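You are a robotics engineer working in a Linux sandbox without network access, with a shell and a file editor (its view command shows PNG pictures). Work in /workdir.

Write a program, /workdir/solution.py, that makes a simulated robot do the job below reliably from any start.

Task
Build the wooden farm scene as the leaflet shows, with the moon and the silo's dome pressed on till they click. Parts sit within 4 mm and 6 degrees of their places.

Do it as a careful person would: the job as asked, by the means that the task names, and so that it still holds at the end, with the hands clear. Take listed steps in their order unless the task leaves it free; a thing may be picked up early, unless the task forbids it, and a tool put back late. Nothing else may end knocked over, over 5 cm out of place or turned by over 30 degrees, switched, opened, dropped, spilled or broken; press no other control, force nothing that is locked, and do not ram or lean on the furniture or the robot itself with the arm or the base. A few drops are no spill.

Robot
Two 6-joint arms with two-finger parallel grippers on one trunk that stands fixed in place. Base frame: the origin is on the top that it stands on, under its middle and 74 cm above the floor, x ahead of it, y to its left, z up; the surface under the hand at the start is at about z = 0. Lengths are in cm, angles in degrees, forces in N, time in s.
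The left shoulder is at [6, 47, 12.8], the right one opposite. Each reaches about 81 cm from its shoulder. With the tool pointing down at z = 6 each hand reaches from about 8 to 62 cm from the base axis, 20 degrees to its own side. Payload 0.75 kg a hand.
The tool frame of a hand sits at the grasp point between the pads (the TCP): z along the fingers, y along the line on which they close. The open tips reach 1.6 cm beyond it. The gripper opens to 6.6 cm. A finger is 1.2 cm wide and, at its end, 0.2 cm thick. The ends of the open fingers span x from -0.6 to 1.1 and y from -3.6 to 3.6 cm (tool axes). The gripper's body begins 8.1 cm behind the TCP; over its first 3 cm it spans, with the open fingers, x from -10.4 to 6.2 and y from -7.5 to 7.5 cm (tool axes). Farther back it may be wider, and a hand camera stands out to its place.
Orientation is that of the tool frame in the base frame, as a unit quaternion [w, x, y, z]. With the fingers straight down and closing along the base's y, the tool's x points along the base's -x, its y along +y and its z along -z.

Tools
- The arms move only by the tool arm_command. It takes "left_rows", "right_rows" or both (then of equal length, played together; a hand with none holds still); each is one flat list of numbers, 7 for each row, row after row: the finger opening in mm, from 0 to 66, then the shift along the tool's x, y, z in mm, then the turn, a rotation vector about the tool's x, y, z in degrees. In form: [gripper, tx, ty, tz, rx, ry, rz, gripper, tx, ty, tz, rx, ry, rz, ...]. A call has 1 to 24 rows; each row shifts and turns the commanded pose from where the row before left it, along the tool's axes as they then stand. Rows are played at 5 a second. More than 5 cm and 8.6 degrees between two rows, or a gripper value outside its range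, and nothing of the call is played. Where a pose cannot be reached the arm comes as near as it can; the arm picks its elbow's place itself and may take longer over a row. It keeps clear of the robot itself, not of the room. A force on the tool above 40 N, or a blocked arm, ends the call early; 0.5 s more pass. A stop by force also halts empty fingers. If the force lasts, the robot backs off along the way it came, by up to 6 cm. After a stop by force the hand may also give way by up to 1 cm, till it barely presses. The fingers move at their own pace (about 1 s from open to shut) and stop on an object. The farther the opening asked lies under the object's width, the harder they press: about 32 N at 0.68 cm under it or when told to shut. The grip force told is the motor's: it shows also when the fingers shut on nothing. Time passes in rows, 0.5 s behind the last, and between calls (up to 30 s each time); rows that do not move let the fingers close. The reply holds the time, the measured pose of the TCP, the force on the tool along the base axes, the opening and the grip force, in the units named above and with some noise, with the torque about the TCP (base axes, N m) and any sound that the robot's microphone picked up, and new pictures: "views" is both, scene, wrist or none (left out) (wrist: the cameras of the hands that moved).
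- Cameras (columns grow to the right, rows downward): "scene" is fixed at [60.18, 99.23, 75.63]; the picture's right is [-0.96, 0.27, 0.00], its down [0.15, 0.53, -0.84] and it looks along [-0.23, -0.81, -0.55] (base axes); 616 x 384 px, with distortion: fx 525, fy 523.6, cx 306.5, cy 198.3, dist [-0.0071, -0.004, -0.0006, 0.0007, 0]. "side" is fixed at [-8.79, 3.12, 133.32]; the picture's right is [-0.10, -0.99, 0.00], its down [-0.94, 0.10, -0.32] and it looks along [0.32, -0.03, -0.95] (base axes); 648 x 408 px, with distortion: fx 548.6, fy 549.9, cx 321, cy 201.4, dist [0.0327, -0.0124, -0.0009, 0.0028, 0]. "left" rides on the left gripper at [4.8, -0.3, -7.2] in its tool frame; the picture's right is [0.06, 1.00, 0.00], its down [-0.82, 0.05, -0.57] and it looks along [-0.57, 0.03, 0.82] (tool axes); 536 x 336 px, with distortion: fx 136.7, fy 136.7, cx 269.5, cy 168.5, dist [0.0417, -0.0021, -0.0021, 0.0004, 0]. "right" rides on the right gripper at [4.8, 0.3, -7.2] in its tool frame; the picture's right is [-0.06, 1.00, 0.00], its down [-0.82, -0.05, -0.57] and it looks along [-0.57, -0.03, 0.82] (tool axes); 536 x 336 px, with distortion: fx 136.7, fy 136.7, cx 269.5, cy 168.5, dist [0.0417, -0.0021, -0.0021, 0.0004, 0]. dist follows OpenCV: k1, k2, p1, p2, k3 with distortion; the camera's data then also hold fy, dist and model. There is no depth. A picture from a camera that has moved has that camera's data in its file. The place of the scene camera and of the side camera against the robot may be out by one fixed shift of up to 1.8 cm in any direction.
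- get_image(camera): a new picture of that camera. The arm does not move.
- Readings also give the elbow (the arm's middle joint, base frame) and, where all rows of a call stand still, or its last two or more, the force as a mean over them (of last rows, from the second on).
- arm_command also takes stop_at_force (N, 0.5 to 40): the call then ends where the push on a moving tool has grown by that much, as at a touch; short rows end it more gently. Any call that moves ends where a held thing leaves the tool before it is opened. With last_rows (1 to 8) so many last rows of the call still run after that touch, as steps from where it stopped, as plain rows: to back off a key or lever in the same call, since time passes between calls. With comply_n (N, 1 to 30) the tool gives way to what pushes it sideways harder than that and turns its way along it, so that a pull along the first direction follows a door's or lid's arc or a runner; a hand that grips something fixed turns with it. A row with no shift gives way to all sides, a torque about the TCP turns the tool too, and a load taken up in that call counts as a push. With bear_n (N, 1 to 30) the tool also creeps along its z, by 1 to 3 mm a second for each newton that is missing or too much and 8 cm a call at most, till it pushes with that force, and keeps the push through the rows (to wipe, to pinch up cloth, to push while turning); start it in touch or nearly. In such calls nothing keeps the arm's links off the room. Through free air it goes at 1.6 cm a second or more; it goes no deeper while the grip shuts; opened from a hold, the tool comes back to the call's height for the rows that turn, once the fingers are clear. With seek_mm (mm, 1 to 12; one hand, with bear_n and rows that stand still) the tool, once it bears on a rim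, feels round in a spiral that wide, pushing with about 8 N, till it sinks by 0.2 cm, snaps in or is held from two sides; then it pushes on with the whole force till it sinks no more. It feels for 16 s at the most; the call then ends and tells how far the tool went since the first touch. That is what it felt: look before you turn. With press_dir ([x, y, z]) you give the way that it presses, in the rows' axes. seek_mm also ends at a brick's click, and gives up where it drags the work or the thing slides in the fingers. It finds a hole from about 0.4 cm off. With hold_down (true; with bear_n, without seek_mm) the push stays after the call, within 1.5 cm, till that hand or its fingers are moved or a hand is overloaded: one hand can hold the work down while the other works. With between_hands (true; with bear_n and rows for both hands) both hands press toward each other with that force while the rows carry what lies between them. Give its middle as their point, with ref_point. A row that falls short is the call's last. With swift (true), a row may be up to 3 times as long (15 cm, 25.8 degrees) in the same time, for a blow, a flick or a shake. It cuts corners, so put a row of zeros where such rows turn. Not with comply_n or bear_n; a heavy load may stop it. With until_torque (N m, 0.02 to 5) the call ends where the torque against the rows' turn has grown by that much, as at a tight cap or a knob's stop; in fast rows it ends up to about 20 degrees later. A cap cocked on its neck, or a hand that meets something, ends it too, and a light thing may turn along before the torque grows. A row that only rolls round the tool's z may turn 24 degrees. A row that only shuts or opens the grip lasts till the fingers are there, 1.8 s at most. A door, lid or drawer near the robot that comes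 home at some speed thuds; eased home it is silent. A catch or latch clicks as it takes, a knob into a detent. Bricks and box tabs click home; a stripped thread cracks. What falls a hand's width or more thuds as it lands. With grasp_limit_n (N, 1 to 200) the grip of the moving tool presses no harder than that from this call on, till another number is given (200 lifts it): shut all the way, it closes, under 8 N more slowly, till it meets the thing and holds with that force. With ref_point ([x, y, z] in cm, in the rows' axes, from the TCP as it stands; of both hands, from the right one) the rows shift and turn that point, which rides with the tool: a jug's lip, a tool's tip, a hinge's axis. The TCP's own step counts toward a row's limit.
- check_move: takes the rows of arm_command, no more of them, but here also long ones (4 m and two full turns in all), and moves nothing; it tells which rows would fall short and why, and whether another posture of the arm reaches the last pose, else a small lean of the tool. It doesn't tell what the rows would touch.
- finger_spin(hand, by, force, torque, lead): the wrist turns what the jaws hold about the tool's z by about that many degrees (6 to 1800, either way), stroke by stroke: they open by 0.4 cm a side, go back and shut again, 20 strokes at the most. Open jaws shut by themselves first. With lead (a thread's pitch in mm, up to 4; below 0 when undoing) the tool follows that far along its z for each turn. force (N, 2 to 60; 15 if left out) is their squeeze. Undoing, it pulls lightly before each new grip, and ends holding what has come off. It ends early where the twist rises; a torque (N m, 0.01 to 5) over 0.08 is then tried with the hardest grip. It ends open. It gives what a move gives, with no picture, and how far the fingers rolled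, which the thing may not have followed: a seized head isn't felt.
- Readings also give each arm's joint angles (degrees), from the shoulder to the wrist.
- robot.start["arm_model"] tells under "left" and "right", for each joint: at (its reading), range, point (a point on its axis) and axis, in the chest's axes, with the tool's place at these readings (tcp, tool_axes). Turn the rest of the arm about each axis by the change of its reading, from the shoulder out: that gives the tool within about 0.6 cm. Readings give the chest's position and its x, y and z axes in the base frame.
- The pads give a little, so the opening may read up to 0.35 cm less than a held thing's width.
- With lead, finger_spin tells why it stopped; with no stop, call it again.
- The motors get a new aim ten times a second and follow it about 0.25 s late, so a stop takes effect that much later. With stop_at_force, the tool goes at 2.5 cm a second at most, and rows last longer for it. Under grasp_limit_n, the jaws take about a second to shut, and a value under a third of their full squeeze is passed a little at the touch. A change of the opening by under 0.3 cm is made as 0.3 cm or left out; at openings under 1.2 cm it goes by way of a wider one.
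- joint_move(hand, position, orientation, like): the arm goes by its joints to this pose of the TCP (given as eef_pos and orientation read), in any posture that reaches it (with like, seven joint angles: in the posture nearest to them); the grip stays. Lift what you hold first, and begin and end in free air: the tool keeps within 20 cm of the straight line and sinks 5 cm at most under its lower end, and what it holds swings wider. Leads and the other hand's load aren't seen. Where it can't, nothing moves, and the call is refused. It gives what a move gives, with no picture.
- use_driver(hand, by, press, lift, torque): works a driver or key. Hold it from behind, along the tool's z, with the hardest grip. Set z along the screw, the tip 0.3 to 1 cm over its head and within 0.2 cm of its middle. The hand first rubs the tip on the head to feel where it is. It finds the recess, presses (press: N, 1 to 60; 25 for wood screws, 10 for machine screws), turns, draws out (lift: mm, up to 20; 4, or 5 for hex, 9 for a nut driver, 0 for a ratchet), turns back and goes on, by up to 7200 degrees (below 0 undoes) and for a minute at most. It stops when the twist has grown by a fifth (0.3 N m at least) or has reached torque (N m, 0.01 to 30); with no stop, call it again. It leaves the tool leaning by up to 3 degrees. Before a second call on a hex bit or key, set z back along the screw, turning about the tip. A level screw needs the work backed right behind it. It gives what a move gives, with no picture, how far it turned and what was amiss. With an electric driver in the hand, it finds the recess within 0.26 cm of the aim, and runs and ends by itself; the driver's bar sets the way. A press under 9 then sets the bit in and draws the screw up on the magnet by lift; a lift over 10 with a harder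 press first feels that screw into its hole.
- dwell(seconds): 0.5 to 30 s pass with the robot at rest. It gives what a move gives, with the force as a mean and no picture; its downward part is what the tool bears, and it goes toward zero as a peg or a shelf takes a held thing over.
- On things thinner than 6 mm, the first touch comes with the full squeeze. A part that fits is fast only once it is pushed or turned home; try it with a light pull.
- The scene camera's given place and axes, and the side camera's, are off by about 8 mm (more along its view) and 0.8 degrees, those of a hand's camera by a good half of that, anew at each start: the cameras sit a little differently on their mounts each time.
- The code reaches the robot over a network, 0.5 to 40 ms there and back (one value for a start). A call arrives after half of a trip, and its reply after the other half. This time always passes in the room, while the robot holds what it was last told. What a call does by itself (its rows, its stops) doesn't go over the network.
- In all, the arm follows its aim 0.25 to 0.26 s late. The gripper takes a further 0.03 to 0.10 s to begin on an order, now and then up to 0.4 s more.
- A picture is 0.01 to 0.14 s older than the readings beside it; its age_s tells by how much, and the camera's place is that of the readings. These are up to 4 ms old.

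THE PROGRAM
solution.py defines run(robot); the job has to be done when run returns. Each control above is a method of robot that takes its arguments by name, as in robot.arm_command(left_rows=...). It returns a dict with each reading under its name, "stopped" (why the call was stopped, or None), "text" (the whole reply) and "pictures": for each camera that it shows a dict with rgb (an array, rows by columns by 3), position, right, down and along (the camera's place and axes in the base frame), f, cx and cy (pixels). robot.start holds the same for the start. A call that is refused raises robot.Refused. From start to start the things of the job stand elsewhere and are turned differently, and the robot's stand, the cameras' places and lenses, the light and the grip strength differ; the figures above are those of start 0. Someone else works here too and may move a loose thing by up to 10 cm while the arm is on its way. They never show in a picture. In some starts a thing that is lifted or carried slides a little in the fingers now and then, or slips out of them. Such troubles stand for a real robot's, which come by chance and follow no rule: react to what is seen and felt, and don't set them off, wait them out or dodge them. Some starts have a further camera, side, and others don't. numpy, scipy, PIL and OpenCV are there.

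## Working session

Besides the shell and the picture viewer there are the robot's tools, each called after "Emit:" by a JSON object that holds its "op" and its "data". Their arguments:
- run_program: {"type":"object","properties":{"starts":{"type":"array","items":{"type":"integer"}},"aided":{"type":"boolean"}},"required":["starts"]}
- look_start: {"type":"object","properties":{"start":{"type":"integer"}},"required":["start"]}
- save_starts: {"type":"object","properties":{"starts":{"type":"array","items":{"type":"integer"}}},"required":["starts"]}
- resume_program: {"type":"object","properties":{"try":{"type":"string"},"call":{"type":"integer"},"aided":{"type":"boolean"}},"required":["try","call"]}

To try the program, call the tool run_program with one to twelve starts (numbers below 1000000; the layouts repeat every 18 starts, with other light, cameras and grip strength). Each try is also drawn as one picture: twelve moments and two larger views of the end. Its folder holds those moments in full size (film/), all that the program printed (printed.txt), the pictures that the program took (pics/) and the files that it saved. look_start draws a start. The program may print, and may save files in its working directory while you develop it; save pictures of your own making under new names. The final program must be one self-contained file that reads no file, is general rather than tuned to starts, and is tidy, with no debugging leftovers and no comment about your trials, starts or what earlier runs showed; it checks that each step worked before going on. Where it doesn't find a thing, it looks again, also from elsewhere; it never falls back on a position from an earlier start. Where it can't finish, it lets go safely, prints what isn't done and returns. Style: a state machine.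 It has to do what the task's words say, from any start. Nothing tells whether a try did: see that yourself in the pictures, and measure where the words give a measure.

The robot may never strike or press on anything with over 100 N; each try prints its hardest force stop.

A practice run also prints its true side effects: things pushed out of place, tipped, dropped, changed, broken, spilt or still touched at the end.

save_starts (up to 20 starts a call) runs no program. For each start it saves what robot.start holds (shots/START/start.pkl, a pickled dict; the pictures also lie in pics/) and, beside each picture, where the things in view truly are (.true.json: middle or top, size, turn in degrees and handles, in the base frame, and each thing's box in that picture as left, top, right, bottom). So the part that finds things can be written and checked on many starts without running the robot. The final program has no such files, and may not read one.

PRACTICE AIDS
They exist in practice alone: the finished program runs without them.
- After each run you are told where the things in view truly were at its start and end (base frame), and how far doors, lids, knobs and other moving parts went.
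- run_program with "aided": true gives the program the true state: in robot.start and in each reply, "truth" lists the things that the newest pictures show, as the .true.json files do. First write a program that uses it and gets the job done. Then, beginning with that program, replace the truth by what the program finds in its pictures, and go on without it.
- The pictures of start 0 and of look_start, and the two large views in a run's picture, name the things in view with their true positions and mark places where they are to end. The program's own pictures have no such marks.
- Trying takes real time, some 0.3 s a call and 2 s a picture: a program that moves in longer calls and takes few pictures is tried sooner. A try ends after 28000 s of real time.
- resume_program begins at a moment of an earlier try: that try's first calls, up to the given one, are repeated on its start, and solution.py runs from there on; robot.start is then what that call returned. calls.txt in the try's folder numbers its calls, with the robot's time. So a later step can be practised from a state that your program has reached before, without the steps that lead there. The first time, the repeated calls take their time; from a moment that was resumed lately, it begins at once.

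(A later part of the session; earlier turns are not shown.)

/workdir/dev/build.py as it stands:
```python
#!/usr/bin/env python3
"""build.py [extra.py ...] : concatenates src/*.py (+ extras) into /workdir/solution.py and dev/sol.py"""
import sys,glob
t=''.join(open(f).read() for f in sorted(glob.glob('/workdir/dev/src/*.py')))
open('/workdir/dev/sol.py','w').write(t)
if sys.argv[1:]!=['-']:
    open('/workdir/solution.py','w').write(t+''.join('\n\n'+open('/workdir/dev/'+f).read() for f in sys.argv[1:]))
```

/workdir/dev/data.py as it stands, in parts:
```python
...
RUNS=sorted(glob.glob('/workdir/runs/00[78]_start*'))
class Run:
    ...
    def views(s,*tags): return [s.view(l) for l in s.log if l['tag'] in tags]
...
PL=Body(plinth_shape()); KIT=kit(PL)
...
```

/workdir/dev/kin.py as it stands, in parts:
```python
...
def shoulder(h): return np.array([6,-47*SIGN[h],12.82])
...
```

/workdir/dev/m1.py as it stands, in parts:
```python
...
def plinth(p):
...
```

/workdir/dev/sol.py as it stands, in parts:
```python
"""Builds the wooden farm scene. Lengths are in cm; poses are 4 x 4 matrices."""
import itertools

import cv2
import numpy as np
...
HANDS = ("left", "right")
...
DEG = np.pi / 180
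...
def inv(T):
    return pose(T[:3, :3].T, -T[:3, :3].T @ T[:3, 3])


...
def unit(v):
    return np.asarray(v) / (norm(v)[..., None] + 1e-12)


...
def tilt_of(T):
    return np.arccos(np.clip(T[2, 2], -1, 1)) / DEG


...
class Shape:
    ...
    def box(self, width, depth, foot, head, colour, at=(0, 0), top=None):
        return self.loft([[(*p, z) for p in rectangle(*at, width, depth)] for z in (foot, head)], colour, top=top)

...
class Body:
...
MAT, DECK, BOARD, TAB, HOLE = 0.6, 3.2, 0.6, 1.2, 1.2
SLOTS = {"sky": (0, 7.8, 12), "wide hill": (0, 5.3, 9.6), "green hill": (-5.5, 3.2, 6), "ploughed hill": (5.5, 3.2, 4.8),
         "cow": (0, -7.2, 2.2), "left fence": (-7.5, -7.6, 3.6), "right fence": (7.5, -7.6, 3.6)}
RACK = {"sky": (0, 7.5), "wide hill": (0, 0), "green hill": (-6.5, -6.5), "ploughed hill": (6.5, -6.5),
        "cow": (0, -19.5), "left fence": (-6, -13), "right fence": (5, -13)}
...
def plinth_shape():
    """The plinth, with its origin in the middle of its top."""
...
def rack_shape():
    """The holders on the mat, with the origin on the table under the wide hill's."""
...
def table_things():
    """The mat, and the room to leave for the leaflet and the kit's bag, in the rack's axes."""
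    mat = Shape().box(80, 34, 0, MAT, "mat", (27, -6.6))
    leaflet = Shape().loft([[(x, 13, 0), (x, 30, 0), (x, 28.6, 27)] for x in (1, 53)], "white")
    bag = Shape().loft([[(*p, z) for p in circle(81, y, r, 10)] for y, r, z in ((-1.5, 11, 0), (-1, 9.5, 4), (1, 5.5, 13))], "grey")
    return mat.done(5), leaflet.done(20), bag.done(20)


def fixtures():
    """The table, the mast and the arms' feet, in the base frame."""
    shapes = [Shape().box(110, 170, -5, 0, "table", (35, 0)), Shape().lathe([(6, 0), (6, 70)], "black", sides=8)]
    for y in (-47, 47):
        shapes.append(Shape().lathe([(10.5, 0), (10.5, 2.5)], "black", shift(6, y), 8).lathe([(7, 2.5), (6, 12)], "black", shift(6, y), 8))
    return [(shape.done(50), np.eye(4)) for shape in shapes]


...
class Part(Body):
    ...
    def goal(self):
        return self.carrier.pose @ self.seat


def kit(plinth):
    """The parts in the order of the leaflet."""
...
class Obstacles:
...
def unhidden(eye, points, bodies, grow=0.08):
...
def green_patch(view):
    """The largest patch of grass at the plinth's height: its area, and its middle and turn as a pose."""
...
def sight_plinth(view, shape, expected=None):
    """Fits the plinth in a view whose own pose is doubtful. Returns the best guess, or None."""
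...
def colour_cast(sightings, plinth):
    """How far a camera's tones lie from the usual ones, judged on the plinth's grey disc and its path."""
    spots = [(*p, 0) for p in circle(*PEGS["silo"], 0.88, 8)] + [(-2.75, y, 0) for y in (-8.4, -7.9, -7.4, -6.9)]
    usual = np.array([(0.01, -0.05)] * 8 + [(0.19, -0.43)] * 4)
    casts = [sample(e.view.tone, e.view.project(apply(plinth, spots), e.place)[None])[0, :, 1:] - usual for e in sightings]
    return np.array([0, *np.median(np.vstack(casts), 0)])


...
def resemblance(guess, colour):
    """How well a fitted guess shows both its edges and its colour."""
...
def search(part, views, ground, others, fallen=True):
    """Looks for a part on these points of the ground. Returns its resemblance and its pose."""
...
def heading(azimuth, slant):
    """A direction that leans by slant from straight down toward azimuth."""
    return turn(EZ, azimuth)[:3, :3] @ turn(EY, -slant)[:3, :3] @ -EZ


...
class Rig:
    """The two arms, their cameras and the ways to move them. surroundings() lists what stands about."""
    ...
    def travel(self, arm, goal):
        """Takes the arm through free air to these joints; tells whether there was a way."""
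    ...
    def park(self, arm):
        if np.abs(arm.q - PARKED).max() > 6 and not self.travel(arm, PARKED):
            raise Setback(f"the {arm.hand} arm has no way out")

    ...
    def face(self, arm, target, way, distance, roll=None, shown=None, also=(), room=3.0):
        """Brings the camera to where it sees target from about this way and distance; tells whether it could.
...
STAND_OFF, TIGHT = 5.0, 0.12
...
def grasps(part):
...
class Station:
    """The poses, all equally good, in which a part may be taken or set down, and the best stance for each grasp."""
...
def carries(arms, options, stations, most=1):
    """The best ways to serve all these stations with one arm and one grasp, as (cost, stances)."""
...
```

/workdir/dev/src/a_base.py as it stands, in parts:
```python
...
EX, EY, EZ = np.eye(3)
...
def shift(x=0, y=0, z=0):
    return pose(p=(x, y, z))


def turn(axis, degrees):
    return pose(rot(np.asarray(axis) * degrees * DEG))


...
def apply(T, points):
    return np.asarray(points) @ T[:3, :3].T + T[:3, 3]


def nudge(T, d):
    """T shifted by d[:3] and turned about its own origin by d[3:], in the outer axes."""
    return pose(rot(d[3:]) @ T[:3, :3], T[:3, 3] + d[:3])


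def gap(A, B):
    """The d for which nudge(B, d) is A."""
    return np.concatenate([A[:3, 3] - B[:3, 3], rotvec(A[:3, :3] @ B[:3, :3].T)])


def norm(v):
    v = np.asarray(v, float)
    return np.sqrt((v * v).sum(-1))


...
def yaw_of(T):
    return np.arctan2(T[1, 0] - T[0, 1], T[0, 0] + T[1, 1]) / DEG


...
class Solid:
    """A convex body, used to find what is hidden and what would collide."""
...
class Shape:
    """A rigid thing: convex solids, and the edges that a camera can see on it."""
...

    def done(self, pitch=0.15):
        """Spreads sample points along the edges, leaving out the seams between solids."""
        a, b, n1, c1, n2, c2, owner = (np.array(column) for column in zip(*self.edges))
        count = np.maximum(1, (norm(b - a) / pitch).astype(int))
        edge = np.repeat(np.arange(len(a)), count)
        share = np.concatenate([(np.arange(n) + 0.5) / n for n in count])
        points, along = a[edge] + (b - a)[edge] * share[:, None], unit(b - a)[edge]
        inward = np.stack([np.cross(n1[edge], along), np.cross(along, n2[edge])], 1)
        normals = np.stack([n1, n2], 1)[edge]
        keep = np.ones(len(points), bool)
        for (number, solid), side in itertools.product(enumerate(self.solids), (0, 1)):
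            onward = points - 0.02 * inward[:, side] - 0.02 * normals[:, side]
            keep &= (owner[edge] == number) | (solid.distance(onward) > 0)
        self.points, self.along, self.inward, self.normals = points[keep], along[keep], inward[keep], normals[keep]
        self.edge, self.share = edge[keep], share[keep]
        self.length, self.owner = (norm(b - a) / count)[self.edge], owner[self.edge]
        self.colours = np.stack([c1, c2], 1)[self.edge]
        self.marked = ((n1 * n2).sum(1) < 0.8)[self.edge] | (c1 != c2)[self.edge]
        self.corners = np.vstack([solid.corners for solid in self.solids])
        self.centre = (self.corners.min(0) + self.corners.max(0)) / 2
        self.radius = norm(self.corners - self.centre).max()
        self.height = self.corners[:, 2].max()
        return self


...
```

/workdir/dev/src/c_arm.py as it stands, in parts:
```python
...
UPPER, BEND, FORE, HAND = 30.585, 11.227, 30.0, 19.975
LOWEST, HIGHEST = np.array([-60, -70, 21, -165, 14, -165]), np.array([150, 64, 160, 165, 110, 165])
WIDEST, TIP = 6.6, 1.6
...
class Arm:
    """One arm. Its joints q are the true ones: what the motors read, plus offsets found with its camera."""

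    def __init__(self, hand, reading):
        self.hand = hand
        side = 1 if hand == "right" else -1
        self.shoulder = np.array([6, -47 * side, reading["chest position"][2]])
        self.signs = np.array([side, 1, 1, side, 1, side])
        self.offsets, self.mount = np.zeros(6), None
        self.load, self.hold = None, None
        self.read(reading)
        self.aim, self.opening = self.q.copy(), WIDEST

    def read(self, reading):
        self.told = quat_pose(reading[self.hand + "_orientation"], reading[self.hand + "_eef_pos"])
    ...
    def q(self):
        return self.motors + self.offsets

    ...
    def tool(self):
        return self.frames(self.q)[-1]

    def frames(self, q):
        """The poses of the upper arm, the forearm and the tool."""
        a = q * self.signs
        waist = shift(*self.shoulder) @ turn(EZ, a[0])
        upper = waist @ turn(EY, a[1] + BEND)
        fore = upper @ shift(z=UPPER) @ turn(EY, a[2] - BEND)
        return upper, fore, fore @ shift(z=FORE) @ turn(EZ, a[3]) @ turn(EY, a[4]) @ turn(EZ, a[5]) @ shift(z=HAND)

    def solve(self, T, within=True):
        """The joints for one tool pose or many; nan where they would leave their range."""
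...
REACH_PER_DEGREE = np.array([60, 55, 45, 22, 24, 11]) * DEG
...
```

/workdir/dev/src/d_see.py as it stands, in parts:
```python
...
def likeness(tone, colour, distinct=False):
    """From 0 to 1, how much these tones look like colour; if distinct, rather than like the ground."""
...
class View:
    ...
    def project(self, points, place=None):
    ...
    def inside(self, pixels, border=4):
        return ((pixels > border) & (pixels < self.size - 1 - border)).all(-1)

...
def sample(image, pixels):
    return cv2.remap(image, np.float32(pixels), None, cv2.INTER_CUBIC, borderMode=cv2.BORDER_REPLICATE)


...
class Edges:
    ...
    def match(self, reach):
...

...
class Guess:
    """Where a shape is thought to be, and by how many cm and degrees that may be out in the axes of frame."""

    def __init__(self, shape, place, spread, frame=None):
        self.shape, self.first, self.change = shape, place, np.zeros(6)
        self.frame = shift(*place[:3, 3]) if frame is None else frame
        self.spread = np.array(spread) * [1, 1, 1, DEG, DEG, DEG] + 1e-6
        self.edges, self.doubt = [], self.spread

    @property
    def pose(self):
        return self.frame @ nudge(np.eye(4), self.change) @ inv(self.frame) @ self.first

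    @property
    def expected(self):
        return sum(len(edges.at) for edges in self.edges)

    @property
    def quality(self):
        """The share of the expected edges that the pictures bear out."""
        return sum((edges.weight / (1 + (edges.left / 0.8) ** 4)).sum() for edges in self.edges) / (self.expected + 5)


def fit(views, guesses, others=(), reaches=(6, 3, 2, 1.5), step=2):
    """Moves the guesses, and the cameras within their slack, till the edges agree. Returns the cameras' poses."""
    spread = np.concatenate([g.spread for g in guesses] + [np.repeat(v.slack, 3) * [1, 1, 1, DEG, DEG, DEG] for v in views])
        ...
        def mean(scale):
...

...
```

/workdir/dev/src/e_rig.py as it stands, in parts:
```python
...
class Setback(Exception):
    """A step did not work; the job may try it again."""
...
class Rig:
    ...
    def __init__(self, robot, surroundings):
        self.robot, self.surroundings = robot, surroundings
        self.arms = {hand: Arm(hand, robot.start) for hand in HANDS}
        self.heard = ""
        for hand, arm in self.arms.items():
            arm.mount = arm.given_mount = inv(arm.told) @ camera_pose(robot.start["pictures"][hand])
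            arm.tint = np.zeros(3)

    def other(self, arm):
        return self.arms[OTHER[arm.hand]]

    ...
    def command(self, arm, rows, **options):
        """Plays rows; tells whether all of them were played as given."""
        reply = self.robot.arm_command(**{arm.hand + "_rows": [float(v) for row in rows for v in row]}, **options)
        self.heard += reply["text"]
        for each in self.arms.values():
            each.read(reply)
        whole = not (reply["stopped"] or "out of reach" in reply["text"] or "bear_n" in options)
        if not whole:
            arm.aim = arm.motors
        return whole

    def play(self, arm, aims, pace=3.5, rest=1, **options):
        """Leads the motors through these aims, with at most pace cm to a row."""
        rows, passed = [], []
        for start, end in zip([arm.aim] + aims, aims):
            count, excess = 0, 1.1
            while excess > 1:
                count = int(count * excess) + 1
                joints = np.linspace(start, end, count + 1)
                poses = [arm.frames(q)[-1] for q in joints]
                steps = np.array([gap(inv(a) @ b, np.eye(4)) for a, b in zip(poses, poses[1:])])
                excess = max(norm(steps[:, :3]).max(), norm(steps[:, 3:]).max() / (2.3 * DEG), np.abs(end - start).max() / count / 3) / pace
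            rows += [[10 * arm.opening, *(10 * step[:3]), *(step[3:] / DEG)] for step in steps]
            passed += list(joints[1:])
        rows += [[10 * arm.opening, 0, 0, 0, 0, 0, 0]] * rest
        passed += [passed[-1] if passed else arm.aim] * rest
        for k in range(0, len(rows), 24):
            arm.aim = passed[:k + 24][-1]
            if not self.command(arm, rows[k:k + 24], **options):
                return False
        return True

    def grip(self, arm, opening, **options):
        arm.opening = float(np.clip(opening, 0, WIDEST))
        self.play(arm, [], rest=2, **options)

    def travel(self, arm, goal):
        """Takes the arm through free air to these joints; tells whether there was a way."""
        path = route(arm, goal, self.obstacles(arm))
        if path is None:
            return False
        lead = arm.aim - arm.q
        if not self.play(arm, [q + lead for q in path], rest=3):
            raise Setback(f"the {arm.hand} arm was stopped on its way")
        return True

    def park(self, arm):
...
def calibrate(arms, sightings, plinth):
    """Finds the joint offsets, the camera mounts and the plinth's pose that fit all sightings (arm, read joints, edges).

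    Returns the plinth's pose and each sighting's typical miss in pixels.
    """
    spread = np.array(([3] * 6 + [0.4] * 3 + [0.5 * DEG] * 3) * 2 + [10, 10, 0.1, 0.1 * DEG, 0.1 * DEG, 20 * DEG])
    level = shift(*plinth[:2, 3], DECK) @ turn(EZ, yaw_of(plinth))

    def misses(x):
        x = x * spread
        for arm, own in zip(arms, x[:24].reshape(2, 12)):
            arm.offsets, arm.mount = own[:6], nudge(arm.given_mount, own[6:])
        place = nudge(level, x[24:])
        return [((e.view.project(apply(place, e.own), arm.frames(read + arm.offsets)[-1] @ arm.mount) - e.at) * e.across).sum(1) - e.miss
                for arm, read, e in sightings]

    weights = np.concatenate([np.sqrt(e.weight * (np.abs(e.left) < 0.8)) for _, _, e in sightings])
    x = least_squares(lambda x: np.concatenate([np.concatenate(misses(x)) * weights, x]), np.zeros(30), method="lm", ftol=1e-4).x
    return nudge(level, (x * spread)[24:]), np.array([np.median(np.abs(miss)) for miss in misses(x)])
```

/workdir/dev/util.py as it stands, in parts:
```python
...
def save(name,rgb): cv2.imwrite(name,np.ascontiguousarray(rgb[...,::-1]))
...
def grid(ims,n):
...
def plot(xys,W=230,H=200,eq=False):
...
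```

View /workdir/start0/pics/000_scene.png

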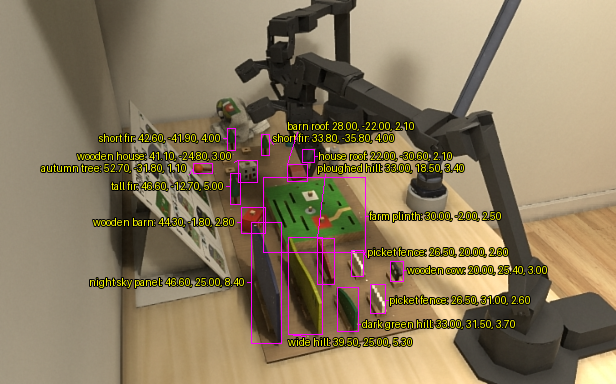

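```bash
cd /workdir; ls runs/009_start18 runs/009_start18/film | head -40; head -5 runs/009_start18/calls.txt; tail -3 runs/009_start18/calls.txt; cat dev/d2.py; cat dev/f2.py | head -50
```

```text
runs/009_start18:
calls.txt
film
film.png
log.pkl
pics
printed.txt
solution.py

runs/009_start18/film:
00_0s.png
01_13s.png
02_24s.png
03_30s.png
04_41s.png
05_53s.png
06_66s.png
07_77s.png
08_88s.png
09_94s.png
10_105s.png
11_112s.png
1 0.8 s joint_move
2 1.5 s joint_move
3 5.0 s arm_command
4 7.3 s arm_command
5 8.0 s arm_command
145 110.3 s arm_command
146 111.0 s arm_command
147 111.7 s arm_command
import pickle
from scipy.spatial.transform import Rotation as Rot
def run(robot):
    world=[(Shape().box(120,200,-5,10,'table').done(50),np.eye(4))]
    rig=Rig(robot,lambda:world); L,R=rig.arms.values(); LOG=[]
    for a in (L,R):
        r=robot.joint_move(hand=a.hand,position=robot.start[a.hand+'_eef_pos'],orientation=robot.start[a.hand+'_orientation']); a.read(r)
    rig.park(L)
    for T in (shift(32,-5,16)@turn(EX,20)@turn(EY,180),shift(28,-28,16)@turn(EY,180)):
        q=R.solve(T); rig.play(R,[q],rest=3); st=np.array([.04,.12,.08,.08,.08,.08])
        seq=list(range(0,16))+list(range(14,-16,-1))+list(range(-14,8))+[7,7,7]
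        for k in seq:
            rig.play(R,[q+k*st],rest=0); LOG.append((k*st,R.motors-q,R.force))
    pickle.dump(LOG,open('log.pkl','wb'))
from g1 import *; from m1 import plinth
GAM[0]=2.0
L=pickle.load(open('/workdir/runs/003_start0/log.pkl','rb')); vs={k:view(L[k]) for k in range(19)}
for v in vs.values(): v.mask&=vs[1].mask
def board(p,n,W,tab,N=7):
    xs=np.linspace(-W/2,W/2,N); c=np.polyfit(xs,[p[f'{n}{i}'] for i in range(N)],N-1); x=np.linspace(W/2,-W/2,21)
    return Shape().slab([(-W/2,p['tab']),(W/2,p['tab'])]+list(zip(x,np.polyval(c,x))),p['th'],'a')
P=dict(tab=1.3,th=.6,px=3.5,pz=12.3,fn=3.3,fh=4.0)
for n,a in dict(s=[13.3,14.52,15.26,15.5,15.26,14.52,13.3],w=[8.9,9.4,9.25,8.6,7.85,7.6,8],g=[6.1,6,5.65,5.15,4.5,3.7,2.8],p=[2.6,3.5,4.25,4.85,5.25,5.45,5.5]).items(): P.update({f'{n}{i}':z for i,z in enumerate(a)})
cow=[(-1.5,1.3),(1.8,1.3),(1.8,3.6),(1.5,4),(-1.0,4),(-1.4,4.7),(-2.2,4.5),(-2.5,3.6),(-1.5,3.2)]
for i,(a,b) in enumerate(cow): P[f'cx{i}']=a; P[f'cz{i}']=b
at=dict(S=(46.9,25),W=(39.5,25),G=(33,31.5),P=(33,18.5),F=(26.5,31),E=(26.5,20),C=(20,25))
for n,a in at.items(): P[n+'x'],P[n+'y']=a; P[n+'yaw']=-90
P.update(s1x=-.5,s1z=2.95,s1r=.45,s2x=.8,s2z=3.25,s2r=.55,g0x=-.65,g1x=1.25,gz=2.3)
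pl=plinth(pickle.load(open('plinth.pkl','rb'))); P.update(Lx=30.9,Ly=.2,Lyaw=-88)
FR=shift(0,-.3,0)@turn(EX,90)
def b(p):
    fence=Shape().slab([(-3,p['tab']),(3,p['tab'])]+[(3-.6*i,p['fh'] if i%2 else p['fn']) for i in range(11)],p['th'],'a').done()
    S=dict(S=board(p,'s',21,12).lathe([(.4,0),(.4,.6),(.3,.7)],'b',shift(p['px'],0,p['pz'])@FR).done(),W=board(p,'w',21,9.6).done(),G=board(p,'g',10,6).done(),P=board(p,'p',10,4.8).done(),F=fence,E=fence,
      C=Shape().slab([(p[f'cx{i}'],p[f'cz{i}']) for i in range(len(cow))],p['th'],'a').paint(circle(p['s1x'],p['s1z'],p['s1r'],12),FR,'w','a').paint(circle(p['s2x'],p['s2z'],p['s2r'],12),FR,'w','a').paint([(p['g0x'],1.1),(p['g1x'],1.1),(p['g1x'],p['gz']),(p['g0x'],p['gz'])],FR,'g','a').done())
    return [(S[n],shift(p[n+'x'],p[n+'y'],.6)@turn(EZ,p[n+'yaw']),1) for n in S]+[(pl,shift(p['Lx'],p['Ly'],3.2)@turn(EZ,p['Lyaw']),1)]
VV=[vs[k] for k in range(3,19)]
P,_=fit(VV,b,P,[],Ls=(3,2))
P,_=fit(VV,b,P,[k for k in P if k[0]!='L'],Ls=(3,2,1.5,1.5),verbose=True,prior=.15)
save('/tmp/b.png',np.hstack([draw(vs[8],4,False)[560:1200,480:1300],draw(vs[18],4,False)[560:1200,660:1440]]))
```

```bash
cd /workdir/dev; cat > /tmp/j.py <<'E'
from util import *
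L=pickle.load(open('/workdir/runs/009_start18/log.pkl','rb')); n=len(L)//2
ims=[]
for h in (L[:n],L[n:]):
    c=np.array([l[0] for l in h]); m=np.array([l[1] for l in h])
    ims+=[plot([(c[:,j],m[:,j])],190,170) for j in range(6)]
save('/tmp/a.png',grid(ims,6))
E
PYTHONPATH=. python3 /tmp/j.py
```

```text
Traceback (most recent call last):
  File "/tmp/j.py", line 1, in <module>
    from util import *
  File "/workdir/dev/util.py", line 1, in <module>
    import numpy as np, cv2, pickle, json, glob
ModuleNotFoundError: No module named 'cv2'
```

View /tmp/a.png

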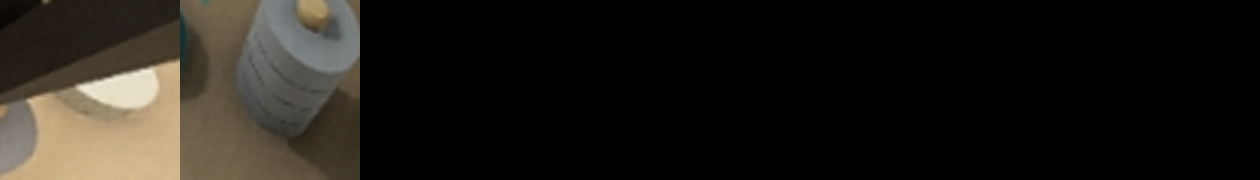

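```bash
cd /workdir/dev; cp /tmp/j.py x.py; python3 x.py
```

```text
(no output)
```

View /tmp/a.png

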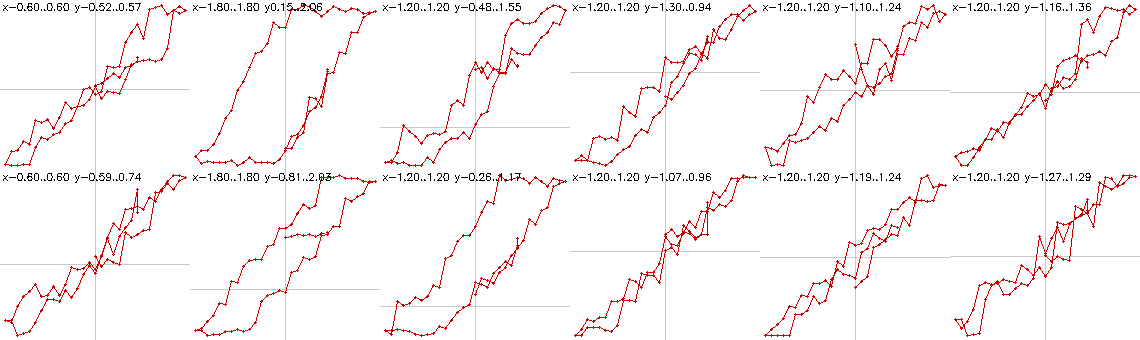

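```bash
cd /workdir/dev; python3 - <<'E'
import re
def sub(f,a,b):
    t=open(f).read(); assert t.count(a)==1,(f,a,t.count(a)); open(f,'w').write(t.replace(a,b))
sub('src/c_arm.py','''        self.aim, self.opening = self.q.copy(), WIDEST
''','''        self.aim, self.meant, self.drag, self.opening = self.q, self.q, np.zeros(6), WIDEST
''')
sub('src/c_arm.py','''    """One arm. Its joints q are the true ones: what the motors read, plus offsets found with its camera."""
''','''    """One arm. Its joints q are the true ones: what the motors read, plus offsets found with its camera.

    aim is what the motors are told, drag is the part of it that friction takes up,
    and meant is where that aim would put the joints if the hand touched nothing.
    """
''')
sub('src/c_arm.py','''    def frames(self, q):
''','''    @property
    def lag(self):
        """How far the tool is kept from where it is meant to be."""
        return self.frames(self.meant)[-1][:3, 3] - self.tool[:3, 3]

    @property
    def friction(self):
        """The degrees by which each motor's aim has to lead before the joint moves."""
        reach = norm((apply(self.tool, -HAND * EZ) - self.shoulder)[:2])
        return np.array([0.04, 0.016 * reach, 0.25, 0.08, 0.1, 0.06])

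    def take_aim(self, aim):
        self.aim, self.drag = aim, np.clip(self.drag + aim - self.aim, -self.friction, self.friction)

    def frames(self, q):
''')
sub('src/e_rig.py','''            arm.aim = arm.motors
''','''            arm.take_aim(arm.motors)
            arm.meant = arm.q
''')
sub('src/e_rig.py','''            arm.aim = passed[:k + 24][-1]
''','''            for aim in passed[k:k + 24]:
                arm.take_aim(aim)
''')
sub('src/e_rig.py','''        lead = arm.aim - arm.q
        if not self.play(arm, [q + lead for q in path], rest=3):
            raise Setback(f"the {arm.hand} arm was stopped on its way")
        return True
''','''        last = ([arm.q] + path)[-2] - goal
        self.follow(arm, path[:-1] + [goal + last * min(0.5, 5 / (norm(last * REACH_PER_DEGREE) + 1e-6))], rest=1)
        self.follow(arm, [goal], pace=1.5, rest=2)
        return True
''')
sub('src/e_rig.py','''    def grip(self, arm, opening, **options):
''','''    def follow(self, arm, path, blind=False, pace=3.5, rest=0):
        """Leads the joints along path, allowing for sag and friction; if blind, the lag that they have is not made up for."""
        start = arm.meant if blind else arm.q
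        sag, drag, aims = arm.aim - arm.drag - start, arm.drag, []
        for a, b in zip([start, *path], path):
            drag, before = np.where(np.abs(b - a) > 0.06, arm.friction * np.sign(b - a), drag), drag
            aims += [q + sag + drag for q in ((a, b) if np.abs(drag - before).max() > 0.3 else (b,))]
        arm.meant = path[-1]
        if not self.play(arm, aims, pace, rest):
            raise Setback(f"the {arm.hand} arm was stopped on its way")

    def steer(self, arm, tool, blind=False, pace=1.0, rest=0):
        """Moves the tool straight to this pose."""
        start = arm.frames(arm.meant if blind else arm.q)[-1]
        way = gap(tool, start)
        count = int(max(norm(way[:3]), 15 * norm(way[3:])) / pace) + 1
        path = arm.solve(np.array([nudge(start, way * (k + 1) / count) for k in range(count)]), within=False)
        if (path < LOWEST - 6).any() or (path > HIGHEST + 6).any():
            raise Setback(f"the {arm.hand} arm cannot reach there")
        self.follow(arm, path, blind, pace + 1, rest)

    def grip(self, arm, opening, **options):
''')
sub('src/e_rig.py','''            arm.tint = np.zeros(3)
''','''            arm.tint = np.zeros(3)
            robot.joint_move(hand=hand, position=robot.start[hand + "_eef_pos"], orientation=robot.start[hand + "_orientation"])
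''')
sub('src/e_rig.py','weights = np.concatenate([np.sqrt(','weights = 0.5 * np.concatenate([np.sqrt(')
sub('src/a_base.py','''    def done(self, pitch=0.15):
''','''    def join(self, other, frame):
        R = frame[:3, :3]
        self.edges += [(*apply(frame, [a, b]), R @ n1, c1, R @ n2, c2, owner + len(self.solids))
                       for a, b, n1, c1, n2, c2, owner in other.edges]
        self.solids += [Solid(apply(frame, solid.corners)) for solid in other.solids]
        return self

    def done(self, pitch=0.15):
''')
open('src/d_see.py','a').write('''

def sight_rack(views, parts, others):
    """Finds the row of holders by the boards that stand in them. Returns the best guess."""
    cell, low = 0.5, np.array([0, -60])
    ground = np.mgrid[0:150, 0:240].transpose(1, 2, 0) * cell + low
    origins, yaws = ground[40:120:2, 30:210:2].reshape(-1, 2), np.arange(0, 360, 6)
    merit, filled = np.zeros((len(yaws), len(origins))), Shape()
    for name, at in RACK.items():
        filled.join(parts[name].shape, shift(*at, MAT))
    for name, height, span in (("sky", 12.5, (-10, 10)), ("wide hill", 7.5, (-10, 10)),
                               ("green hill", 4.5, (-4.5, 2)), ("ploughed hill", 4.2, (-2.5, 4.5))):
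        seen = []
        for view in views:
            pixels = view.project(np.insert(ground, 2, height, axis=2))
            seen.append(view.inside(pixels) * likeness(sample(view.tone, pixels), parts[name].colour))
        seen = np.mean(seen, 0) ** 2
        for (k, yaw), x in itertools.product(enumerate(yaws), np.linspace(*span, 7)):
            i, j = ((origins + apply(turn(EZ, yaw), (RACK[name][0] + x, RACK[name][1], 0))[:2] - low) / cell).round().astype(int).T
            merit[k] += seen[i, j]
    k, i = np.unravel_index(merit.argmax(), merit.shape)
    guess = Guess(filled.done(), shift(*origins[i]) @ turn(EZ, yaws[k]), (2, 2, 0.1, 0.1, 0.1, 6))
    fit(views, [guess], others, (10, 6, 4, 3, 2, 1.5), 3)
    return guess
''')
E
cat > ed.py <<'E'
def sub(f,a,b):
    f='/workdir/dev/'+(f if f.endswith('.py') else [g for g in __import__('glob').glob('src/*.py',root_dir='/workdir/dev') if g[4]==f][0])
    t=open(f).read(); assert t.count(a)==1,(f,a,t.count(a)); open(f,'w').write(t.replace(a,b))
def redef(f,name,new):
    """replaces def/class `name` (first match, any indent) by new text"""
    import re
    f='/workdir/dev/'+(f if f.endswith('.py') else [g for g in __import__('glob').glob('src/*.py',root_dir='/workdir/dev') if g[4]==f][0])
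    L=open(f).read().split('\n'); I=[i for i,l in enumerate(L) if re.match(r'\s*(def|class) %s\b'%name,l)]; assert len(I)==1,(name,I); i=I[0]
    ind=len(L[i])-len(L[i].lstrip()); j=i+1
    while j<len(L) and (not L[j].strip() or len(L[j])-len(L[j].lstrip())>ind): j+=1
    if new:
        while not L[j-1].strip(): j-=1
    open(f,'w').write('\n'.join(L[:i]+(new.strip('\n').split('\n') if new else [])+L[j:]))
E
python3 build.py -; cat > x.py <<'E'
from data import *
for d in RUNS:
    r=Run(d); vs=r.views('cal')[:8]; t=time.time(); g=sight_rack(vs,KIT,[(PL.shape,r.P)])
    print(r.name,(gap(g.pose,r.W)*[1,1,1,57,57,57]).round(2),round(g.quality,2),g.expected,r.W[:2,3].round(1),round(yaw_of(r.W),1),round(time.time()-t,1))
E
python3 x.py
```

```text
18 [ 0.    0.08 -0.03  0.02 -0.01  0.08] 0.64 2558 [39.2 25.2] -90.4 0.9
19 [-0.04  0.09  0.02  0.08  0.03  0.01] 0.62 2172 [44.8 29.8] -90.2 0.6
21 [-0.05  0.09  0.04 -0.   -0.12  0.01] 0.61 2144 [45. 30.] -90.1 0.6
23 [-0.    0.05  0.06  0.11 -0.22  0.01] 0.57 2080 [44.  28.9] -88.8 0.6
25 [-0.03  0.08  0.01  0.04 -0.2   0.11] 0.62 2620 [39.9 25.2] -90.2 0.6
26 [-0.22  0.09 -0.02  0.01 -0.07  0.02] 0.64 2381 [45.7 30.4] -90.2 0.6
27 [  2.88 -38.77  -0.43  -0.01   0.38  -7.32] 0.07 3077 [44.9 24.8] -90.5 0.7
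28 [-0.04  0.07  0.01  0.07 -0.13  0.03] 0.64 2267 [44.7 30.5] -89.5 0.6
30 [-0.01  0.08  0.03 -0.06  0.    0.  ] 0.63 2115 [44.2 25.1] -89.7 0.6
```

```bash
cd /workdir/dev; python3 - <<'E'
from ed import *
sub('d','''        seen = np.mean(seen, 0) ** 2
''','''        seen = np.log(np.mean(seen, 0) + 0.1)
''')
E
python3 build.py -; python3 x.py; cat > y.py <<'E'
from data import *
r=Run([d for d in RUNS if '27' in d][0]); save('/tmp/a.png',grid([cv2.resize(l['pic']['rgb'][::-1,::-1],None,fx=.55,fy=.55,interpolation=cv2.INTER_AREA) for l in r.log[:8]],4))
E
python3 y.py
```

```text
18 [ 0.    0.08 -0.03  0.02 -0.01  0.08] 0.64 2558 [39.2 25.2] -90.4 0.6
19 [-0.04  0.09  0.02  0.08  0.03  0.01] 0.62 2172 [44.8 29.8] -90.2 0.7
21 [-0.05  0.09  0.04 -0.   -0.12  0.01] 0.61 2144 [45. 30.] -90.1 0.7
23 [-0.    0.05  0.06  0.11 -0.22  0.01] 0.57 2080 [44.  28.9] -88.8 0.7
25 [-0.03  0.08  0.01  0.04 -0.2   0.11] 0.62 2620 [39.9 25.2] -90.2 0.6
26 [-0.22  0.09 -0.02  0.01 -0.07  0.02] 0.64 2381 [45.7 30.4] -90.2 0.6
27 [ 0.    0.05 -0.04 -0.04  0.17 -0.15] 0.57 1547 [44.9 24.8] -90.5 0.6
28 [-0.04  0.08  0.01  0.07 -0.13  0.03] 0.64 2267 [44.7 30.5] -89.5 0.6
30 [-0.01  0.08  0.03 -0.06  0.    0.  ] 0.63 2115 [44.2 25.1] -89.7 0.5
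```

View /tmp/a.png

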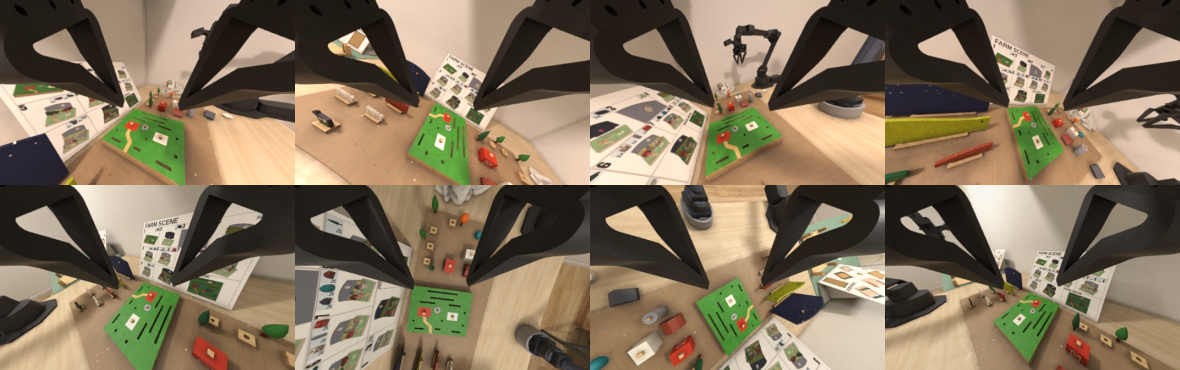

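```bash
cd /workdir/dev; python3 - <<'E'
from ed import *
sub('a','import itertools\n','import itertools\nfrom enum import Enum\n')
E
cat > src/g_scene.py <<'E'


# ---------------------------------------------------------------- what stands where

class Scene:
    """What is known of the things on the table. unseen is room that has not been looked at yet."""

    def __init__(self):
        self.plinth = Body(plinth_shape())
        self.parts = kit(self.plinth)
        self.rack, self.mat, self.leaflet, self.bag = (Body(shape) for shape in (rack_shape(), *table_things()))
        self.fixed, self.held = fixtures(), None
        self.unseen = [(Shape().box(width, depth, 0, height, "table", (x, 0)).done(50), np.eye(4))
                       for x, width, depth, height in ((80, 40, 200, 30), (45, 60, 90, 17), (40, 66, 90, 10))]

    def things(self, *without):
        known = [self.plinth, self.rack, self.mat, self.leaflet, self.bag, *self.parts.values()]
        return self.fixed + [(b.shape, b.pose) for b in known if b.pose is not None and b is not self.held and b not in without]

    def bodies(self):
        return self.things() + self.unseen

    def move(self, body, place):
        """Notes a new pose for a body and for all that is seated on it."""
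        for part in self.parts.values():
            if part.seated and part.carrier is body:
                self.move(part, place @ inv(body.pose) @ part.pose)
        body.pose = place

    def ground(self, *without, pitch=0.7):
        """Points of the table and the mat on which nothing is known to stand."""
        points = np.mgrid[3:68:pitch, -52:48:pitch, 0:1].reshape(3, -1).T
        points[:, 2] = MAT * (self.mat.shape.solids[0].distance(apply(inv(self.mat.pose), points + EZ * MAT / 2)) < 0)
        for shape, T in self.things(*without):
            for solid in shape.solids:
                points = points[solid.distance(apply(inv(T), points + 0.8 * EZ)) > 0.3]
        return points
E
cat > src/h_job.py <<'E'


# ---------------------------------------------------------------- the job

State = Enum("State", "CALIBRATE SURVEY CHOOSE LOCATE PLAN PICK CARRY INSERT RELEASE DONE")
EASIEST_FIRST = ("dome", "autumn tree", "barn", "barn roof", "tall fir", "left fir", "right fir", "house roof", "silo", "house", "moon")


class Job:
    def __init__(self, robot):
        self.scene = Scene()
        self.plinth, self.parts = self.scene.plinth, self.scene.parts
        self.rig = Rig(robot, self.scene.bodies)
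        self.arms = list(self.rig.arms.values())
        self.state, self.part = State.CALIBRATE, None
        self.sightings = []

    def step(self):
        self.state = getattr(self, self.state.name.lower())()

    def sight(self, arm, shots):
        self.rig.park(self.rig.other(arm))
        outward = np.arctan2(*(self.plinth.pose[:2, 3] - arm.shoulder[:2])[::-1]) / DEG
        for azimuth, slant, distance, roll in shots:
            if self.rig.face(arm, self.plinth.pose[:3, 3], heading(outward + azimuth, slant), distance, roll):
                guess = sight_plinth(self.rig.view(arm), self.plinth.shape, self.plinth.pose if self.sightings else None)
                if guess:
                    first = self.plinth.pose if self.sightings else guess.pose
                    self.sightings.append((arm, arm.motors, guess.edges[0]))
                    self.plinth.pose, misses = calibrate(self.arms, self.sightings, first)

    def sighted_views(self):
        for arm, read, edges in self.sightings:
            edges.view.pose, edges.view.slack = arm.frames(read + arm.offsets)[-1] @ arm.mount, (0.04, 0.15)
        return [edges.view for _, _, edges in self.sightings]

    def calibrate(self):
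        scene, rig = self.scene, self.rig
        patches = [green_patch(rig.view(arm, rig.robot.start["pictures"][arm.hand])) for arm in self.arms]
        self.plinth.pose = max(patches, key=lambda patch: patch[0])[1]
        for arm in self.arms[::-1]:
            self.sight(arm, [(0, 15, 31, 0), (70, 35, 34, 80), (-70, 35, 34, -80), (0, 45, 38, 20)])
        guess = sight_rack(self.sighted_views(), self.parts, scene.things())
        for body in (scene.rack, scene.mat, scene.leaflet, scene.bag):
            body.pose = guess.pose
        for name, at in RACK.items():
            self.parts[name].pose = guess.pose @ shift(*at, MAT)
        del scene.unseen[:2]
        for arm in self.arms:
            self.sight(arm, [(0, 0, 20, -100), (90, 40, 22, 0), (-90, 40, 22, 0), (0, 30, 21, 120)])
            arm.tint = colour_cast([edges for owner, _, edges in self.sightings if owner is arm], self.plinth.pose)
        return State.SURVEY

    def survey(self):
        scene, rig, views = self.scene, self.rig, []
        for hand, *spot, azimuth, slant in (("right", 30, 6, 30, 25), ("right", 42, -6, 20, 15), ("right", 52, -22, 90, 10),
                                            ("right", 60, -6, 0, 15), ("right", 57, 10, 0, 30), ("right", 44, 6, 30, 30),
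                                            ("left", 22, 6, -40, 25)):
            arm = rig.arms[hand]
            rig.park(rig.other(arm))
            if rig.face(arm, apply(scene.rack.pose, (*spot, 2)), heading(azimuth, slant), 26):
                views.append(rig.view(arm))
        for part in (self.parts[name] for name in EASIEST_FIRST):
            if part.pose is None:
                merit, place = search(part, views, scene.ground(), scene.things())
                note(part.name, merit)
                part.pose = place if merit > 0.35 else None
        scene.unseen = []
        return State.CHOOSE

    def choose(self):
        self.part = next((part for part in self.parts.values() if not part.seated), None)
        return State.LOCATE if self.part else State.DONE

    def look_at(self, arm, part, way, distance=19, also=()):
        """A close view of a part from about this way, or None."""
        other = self.rig.other(arm)
        screens = self.scene.things(part) + other.bodies()
        points = apply(part.pose, part.shape.points[::len(part.shape.points) // 30])
        if self.rig.face(arm, part.centre, way, distance, shown=lambda eye: unhidden(eye, points, screens).mean(), also=also):
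            return self.rig.view(arm)

    def locate(self):
        part, scene = self.part, self.scene
        arm = min(self.arms, key=lambda a: norm(a.shoulder - part.centre))
        self.rig.park(self.rig.other(arm))
        outward = yaw_of(part.pose) + 90 if part.name in SLOTS else np.arctan2(*(part.centre - arm.shoulder)[1::-1]) / DEG
        self.views = list(filter(None, (self.look_at(arm, part, heading(outward + side, 40), 15 + part.shape.radius) for side in (45, -45))))
        guess = Guess(part.shape, part.pose, (1, 1, 0.2, 3, 3, 10), shift(*part.centre))
        fit(self.views, [guess], scene.things(part))
        note("located", resemblance(guess, part.colour), guess.change)
        part.pose = guess.pose
        return State.PLAN

    def plan(self):
        part = self.part
        obstacles = Obstacles(self.scene.things(part))
        source = Station(part.pose @ part.turns, obstacles, EZ * 3.5)
        target = Station(part.goal @ part.turns, obstacles, part.goal[:3, 2] * (part.depth + 1.5))
        found = carries(self.arms, grasps(part), [source, target])
        if not found:
            raise Setback(f"no hand can bring the {part.name} to its place")
        self.take, self.put = found[0][1]
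        note("plan", self.take.arm.hand, found[0][0], 180 - tilt_of(self.put.tool), self.take.opening, self.put.opening)
        return State.PICK

    def pick(self):
        part, rig, arm, grasp = self.part, self.rig, self.take.arm, self.take.grasp
        rig.park(rig.other(arm))
        part.pose = self.take.place
        if not rig.travel(arm, arm.solve(self.take.tool @ shift(z=-STAND_OFF))):
            raise Setback(f"there is no way to the {part.name}")
        rig.steer(arm, self.take.tool @ shift(z=-STAND_OFF))
        guess = Guess(part.shape, part.pose, (0.3, 0.3, 0.1, 1, 1, 3), shift(*part.centre))
        fit([rig.view(arm)] + self.views, [guess], self.scene.things(part), (3, 2, 1.5))
        note("again", guess.quality, guess.change)
        part.pose = guess.pose
        tool = part.pose @ grasp.tool
        rig.grip(arm, self.take.opening)
        for back in (3.5, 2.2, 1.2, 0.5, 0):
            rig.steer(arm, tool @ shift(z=-back))
        rig.grip(arm, 0)
        rig.play(arm, [], rest=3)
        note("grip", arm.width, arm.squeeze, gap(inv(tool) @ arm.tool, np.eye(4)))
        if abs(arm.width - grasp.width + 0.1) > 0.4:
            raise Setback(f"the fingers did not close on the {part.name}")
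        x, _, z, _, pitch, _ = gap(inv(tool) @ arm.tool, np.eye(4))
        arm.load, arm.hold = part, inv(grasp.tool @ nudge(np.eye(4), np.array([x, 0, z, 0, pitch, 0])))
        self.scene.held = part
        for up in (0.3, 0.8, 1.6, 3.5):
            rig.steer(arm, shift(z=up) @ tool, blind=True)
        return State.CARRY

    def over(self, height, x=0, y=0):
        """The tool's pose with the held part this far above its seat."""
        return self.part.goal @ shift(x, y, height) @ self.spin @ inv(self.put.arm.hold)

    def carry(self):
        part, rig, arm = self.part, self.rig, self.put.arm
        self.spin = inv(part.goal) @ self.put.place
        if not rig.travel(arm, arm.solve(self.over(part.depth + 3))):
            raise Setback(f"there is no way to the place of the {part.name}")
        for height in (2, 1.3):
            rig.steer(arm, self.over(part.depth + height))
        return State.INSERT

    def observe(self):
        """Brings the free hand's camera to where it sees the held part and its seat."""
        part, arm = self.part, self.put.arm
        other = self.rig.other(arm)
        side = arm.tool[:3, 1] * [1, 1, 0]
        back = self.plinth.pose[:3, 1]
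        way = unit(side * np.sign(side @ (back + 0.5 * unit(part.centre - other.shoulder))) + 0.4 * back - 0.8 * EZ)
        screens = self.scene.things() + arm.bodies()
        points = apply(part.pose, part.shape.points[::len(part.shape.points) // 30])
        home = arm.bodies(arm.solve(self.over(0), within=False))
        if not self.rig.face(other, (part.centre + part.pose[:3, 3]) / 2, way, 13 + 0.6 * part.shape.radius,
                             shown=lambda eye: unhidden(eye, points, screens).mean(), also=home, room=2):
            raise Setback(f"the {part.name} cannot be seen at its place")

    def align(self, first=False):
        """Measures how the part lies in the hand and where its seat is."""
        part, arm, scene = self.part, self.put.arm, self.scene
        views = [self.rig.view(arm), self.rig.view(self.rig.other(arm))]
        views[0].slack, views[1].slack = (0.01, 0.03), (0.15, 0.4)
        held = Guess(part.shape, part.pose, (0.4, 0.05, 0.4, 1, 5, 1), arm.tool)
        base = Guess(self.plinth.shape, self.plinth.pose, (0.4, 0.4, 0.15, 0.3, 0.3, 1))
        fit(views, [held, base], scene.things(self.plinth))
        note("align", held.quality, base.quality, held.change / DEGS, base.change / DEGS, held.doubt / DEGS)
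        scene.move(self.plinth, base.pose)
        arm.hold, part.pose = inv(arm.tool) @ held.pose, held.pose

    def probe(self, x, y):
        """Lowers the part onto its seat and presses lightly. Returns how far it stays above home."""
        part, rig, arm = self.part, self.rig, self.put.arm
        for height in (0.9, 0.6, 0.35, 0.15):
            rig.steer(arm, self.over(part.depth + height, x, y))
        for height in np.arange(part.depth - 0.15, -0.7, -0.3):
            rig.steer(arm, self.over(height, x, y), blind=True)
            if -arm.lag @ part.goal[:3, 2] > 0.4:
                break
        return (inv(part.goal) @ part.pose)[2, 3]

    def insert(self):
        part, rig, arm = self.part, self.rig, self.put.arm
        self.observe()
        for x, y in [(0, 0), (0, 0), (0, 0.07), (0, -0.07), (0.07, 0), (-0.07, 0)]:
            self.align()
            left = self.probe(x, y)
            note("probe", x, y, left)
            if left < 0.2:
                return State.RELEASE
            rig.steer(arm, self.over(part.depth + 1.3, x, y), blind=True)
        raise Setback(f"the {part.name} does not go in")

    def release(self):
        part, rig, arm = self.part, self.rig, self.put.arm
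        rig.steer(arm, arm.tool, blind=True)
        rig.grip(arm, self.put.opening)
        rig.play(arm, [], rest=2)
        arm.load = self.scene.held = None
        part.pose, part.seated = part.goal, True
        tool = arm.tool
        for back in (0.5, 1.5, 3, STAND_OFF):
            rig.steer(arm, tool @ shift(z=-back))
        return State.CHOOSE
E
cat > H.py <<'E'
# dev harness
import pickle, time, sys, traceback, base64
np.set_printoptions(suppress=True, linewidth=220, precision=2)
DEGS=np.array([1,1,1,DEG,DEG,DEG]); OUT=None; JOB=None; PICS=[]; FITS=[]; MOVES=[]; CALLS=[0]; TRUTH=[]
def note(*a):
    print(*[f'{x:.2f}' if isinstance(x,(float,np.floating)) else x for x in a],file=OUT or sys.stdout,flush=True)
class Spy:
    def __init__(s,r): s.r=r; s.start=r.start; s.Refused=r.Refused; s.last=None
    def __getattr__(s,n):
        def f(**k):
            CALLS[0]+=1; r=getattr(s.r,n)(**k); s.last=r
            odd=[l for l in r['text'].split('\n') if l.strip() and not l.startswith(('time_s','left_','right_','chest','picture'))] if n!='get_image' else []
            if odd: MOVES.append(('text',CALLS[0],odd))
            if r.get('stopped'): note('STOPPED',CALLS[0],r['stopped'])
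            return r
        return f
def snapshot(j):
    s=j.scene; nm=lambda p:p and p.name
    return dict(calls=CALLS[0],state=j.state.name,part=nm(j.part),held=nm(s.held),bodies={k:getattr(s,k).pose for k in('plinth','rack','mat','leaflet','bag')},
      parts={n:{k:v for k,v in vars(p).items() if k in('pose','seated','clicked','faced','tries')} for n,p in s.parts.items()},
      arms={a.hand:{k:(nm(v) if k=='load' else v) for k,v in vars(a).items()} for a in j.arms})
def restore(j,d):
    s=j.scene; P=s.parts; CALLS[0]=d['calls']; j.state=State[d['state']]; j.part=P.get(d['part']); s.held=P.get(d['held']); s.unseen=s.unseen[2:] if d['state']=='SURVEY' else []
    for k,v in d['bodies'].items(): getattr(s,k).pose=v
    for n,v in d['parts'].items(): vars(P[n]).update(v)
    for a in j.arms: vars(a).update(d['arms'][a.hand]); a.load=P.get(a.load)
_fit=fit
def fit(views,guesses,*a,**k):
    r=_fit(views,guesses,*a,**k)
    if sys._getframe(1).f_code.co_name not in('search','attempt'):
        FITS.append(dict(calls=CALLS[0],by=sys._getframe(1).f_code.co_name,part=JOB and JOB.part and JOB.part.name,poses=[g.pose for g in guesses],
          edges=[[(getattr(e.view,'no',-1),np.float32(e.at+e.across*(e.miss-e.left)[:,None]),(e.weight>.3)&(abs(e.left)<.8)) for e in g.edges] for g in guesses]))
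    return r
def make(robot,resume=None,cls=None):
    global JOB,OUT
    OUT=open('notes.txt','w'); spy=Spy(robot)
    if resume:
        d=pickle.loads(base64.b64decode(resume)); spy.start=d['start']; spy.joint_move=lambda **k:None
    j=JOB=(cls or Job)(spy); rig=j.rig; spy.__dict__.pop('joint_move',None)
    if resume: restore(j,d)
    view,follow=rig.view,rig.follow
    def v(arm,picture=None,**k):
        if picture is None:
            r=spy.get_image(camera=arm.hand); picture=r['pictures'][arm.hand]; TRUTH.append((CALLS[0],r.get('truth')))
        w=view(arm,picture,**k); w.no=len(PICS)
        PICS.append(dict(calls=CALLS[0],hand=arm.hand,pic={**picture,'rgb':cv2.imencode('.png',picture['rgb'])[1]},snap=snapshot(j))); return w
    def f(arm,path,blind=False,*a,**k):
        try: follow(arm,path,blind,*a,**k)
        finally:
            p=arm.load; MOVES.append(('move',CALLS[0],j.state.name,arm.hand,blind,arm.lag,arm.q-arm.meant,arm.force,arm.width,gap(inv(p.goal)@p.pose,np.eye(4))/DEGS if p is not None and hasattr(p,'seat') else None))
    rig.view,rig.follow=v,f
    return j
def drive(j,until=lambda j:False,then=None):
    snaps=[]; st={k:v for k,v in j.rig.robot.start.items() if k not in('truth','arm_model','text')}; st['pictures']={h:{k:v for k,v in st['pictures'][h].items() if k!='rgb'} for h in HANDS}
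    try:
        while True:
            snaps.append({**snapshot(j),'start':st})
            if j.state is State.DONE or until(j): break
            note(f'== {j.state.name} {j.part and j.part.name} call {CALLS[0]} cpu {time.process_time():.0f}'); j.step()
        if then: then(j)
    except Exception: note(traceback.format_exc()[-900:])
    finally: pickle.dump(dict(pics=PICS,fits=FITS,moves=MOVES,snaps=snaps,truth=TRUTH),open('log.pkl','wb'))
E
cat > r0.py <<'E'
def run(robot):
    drive(make(robot,globals().get('RESUME')),lambda j:j.parts['sky'].seated)
E
python3 build.py H.py r0.py
```

```text
(no output)
```

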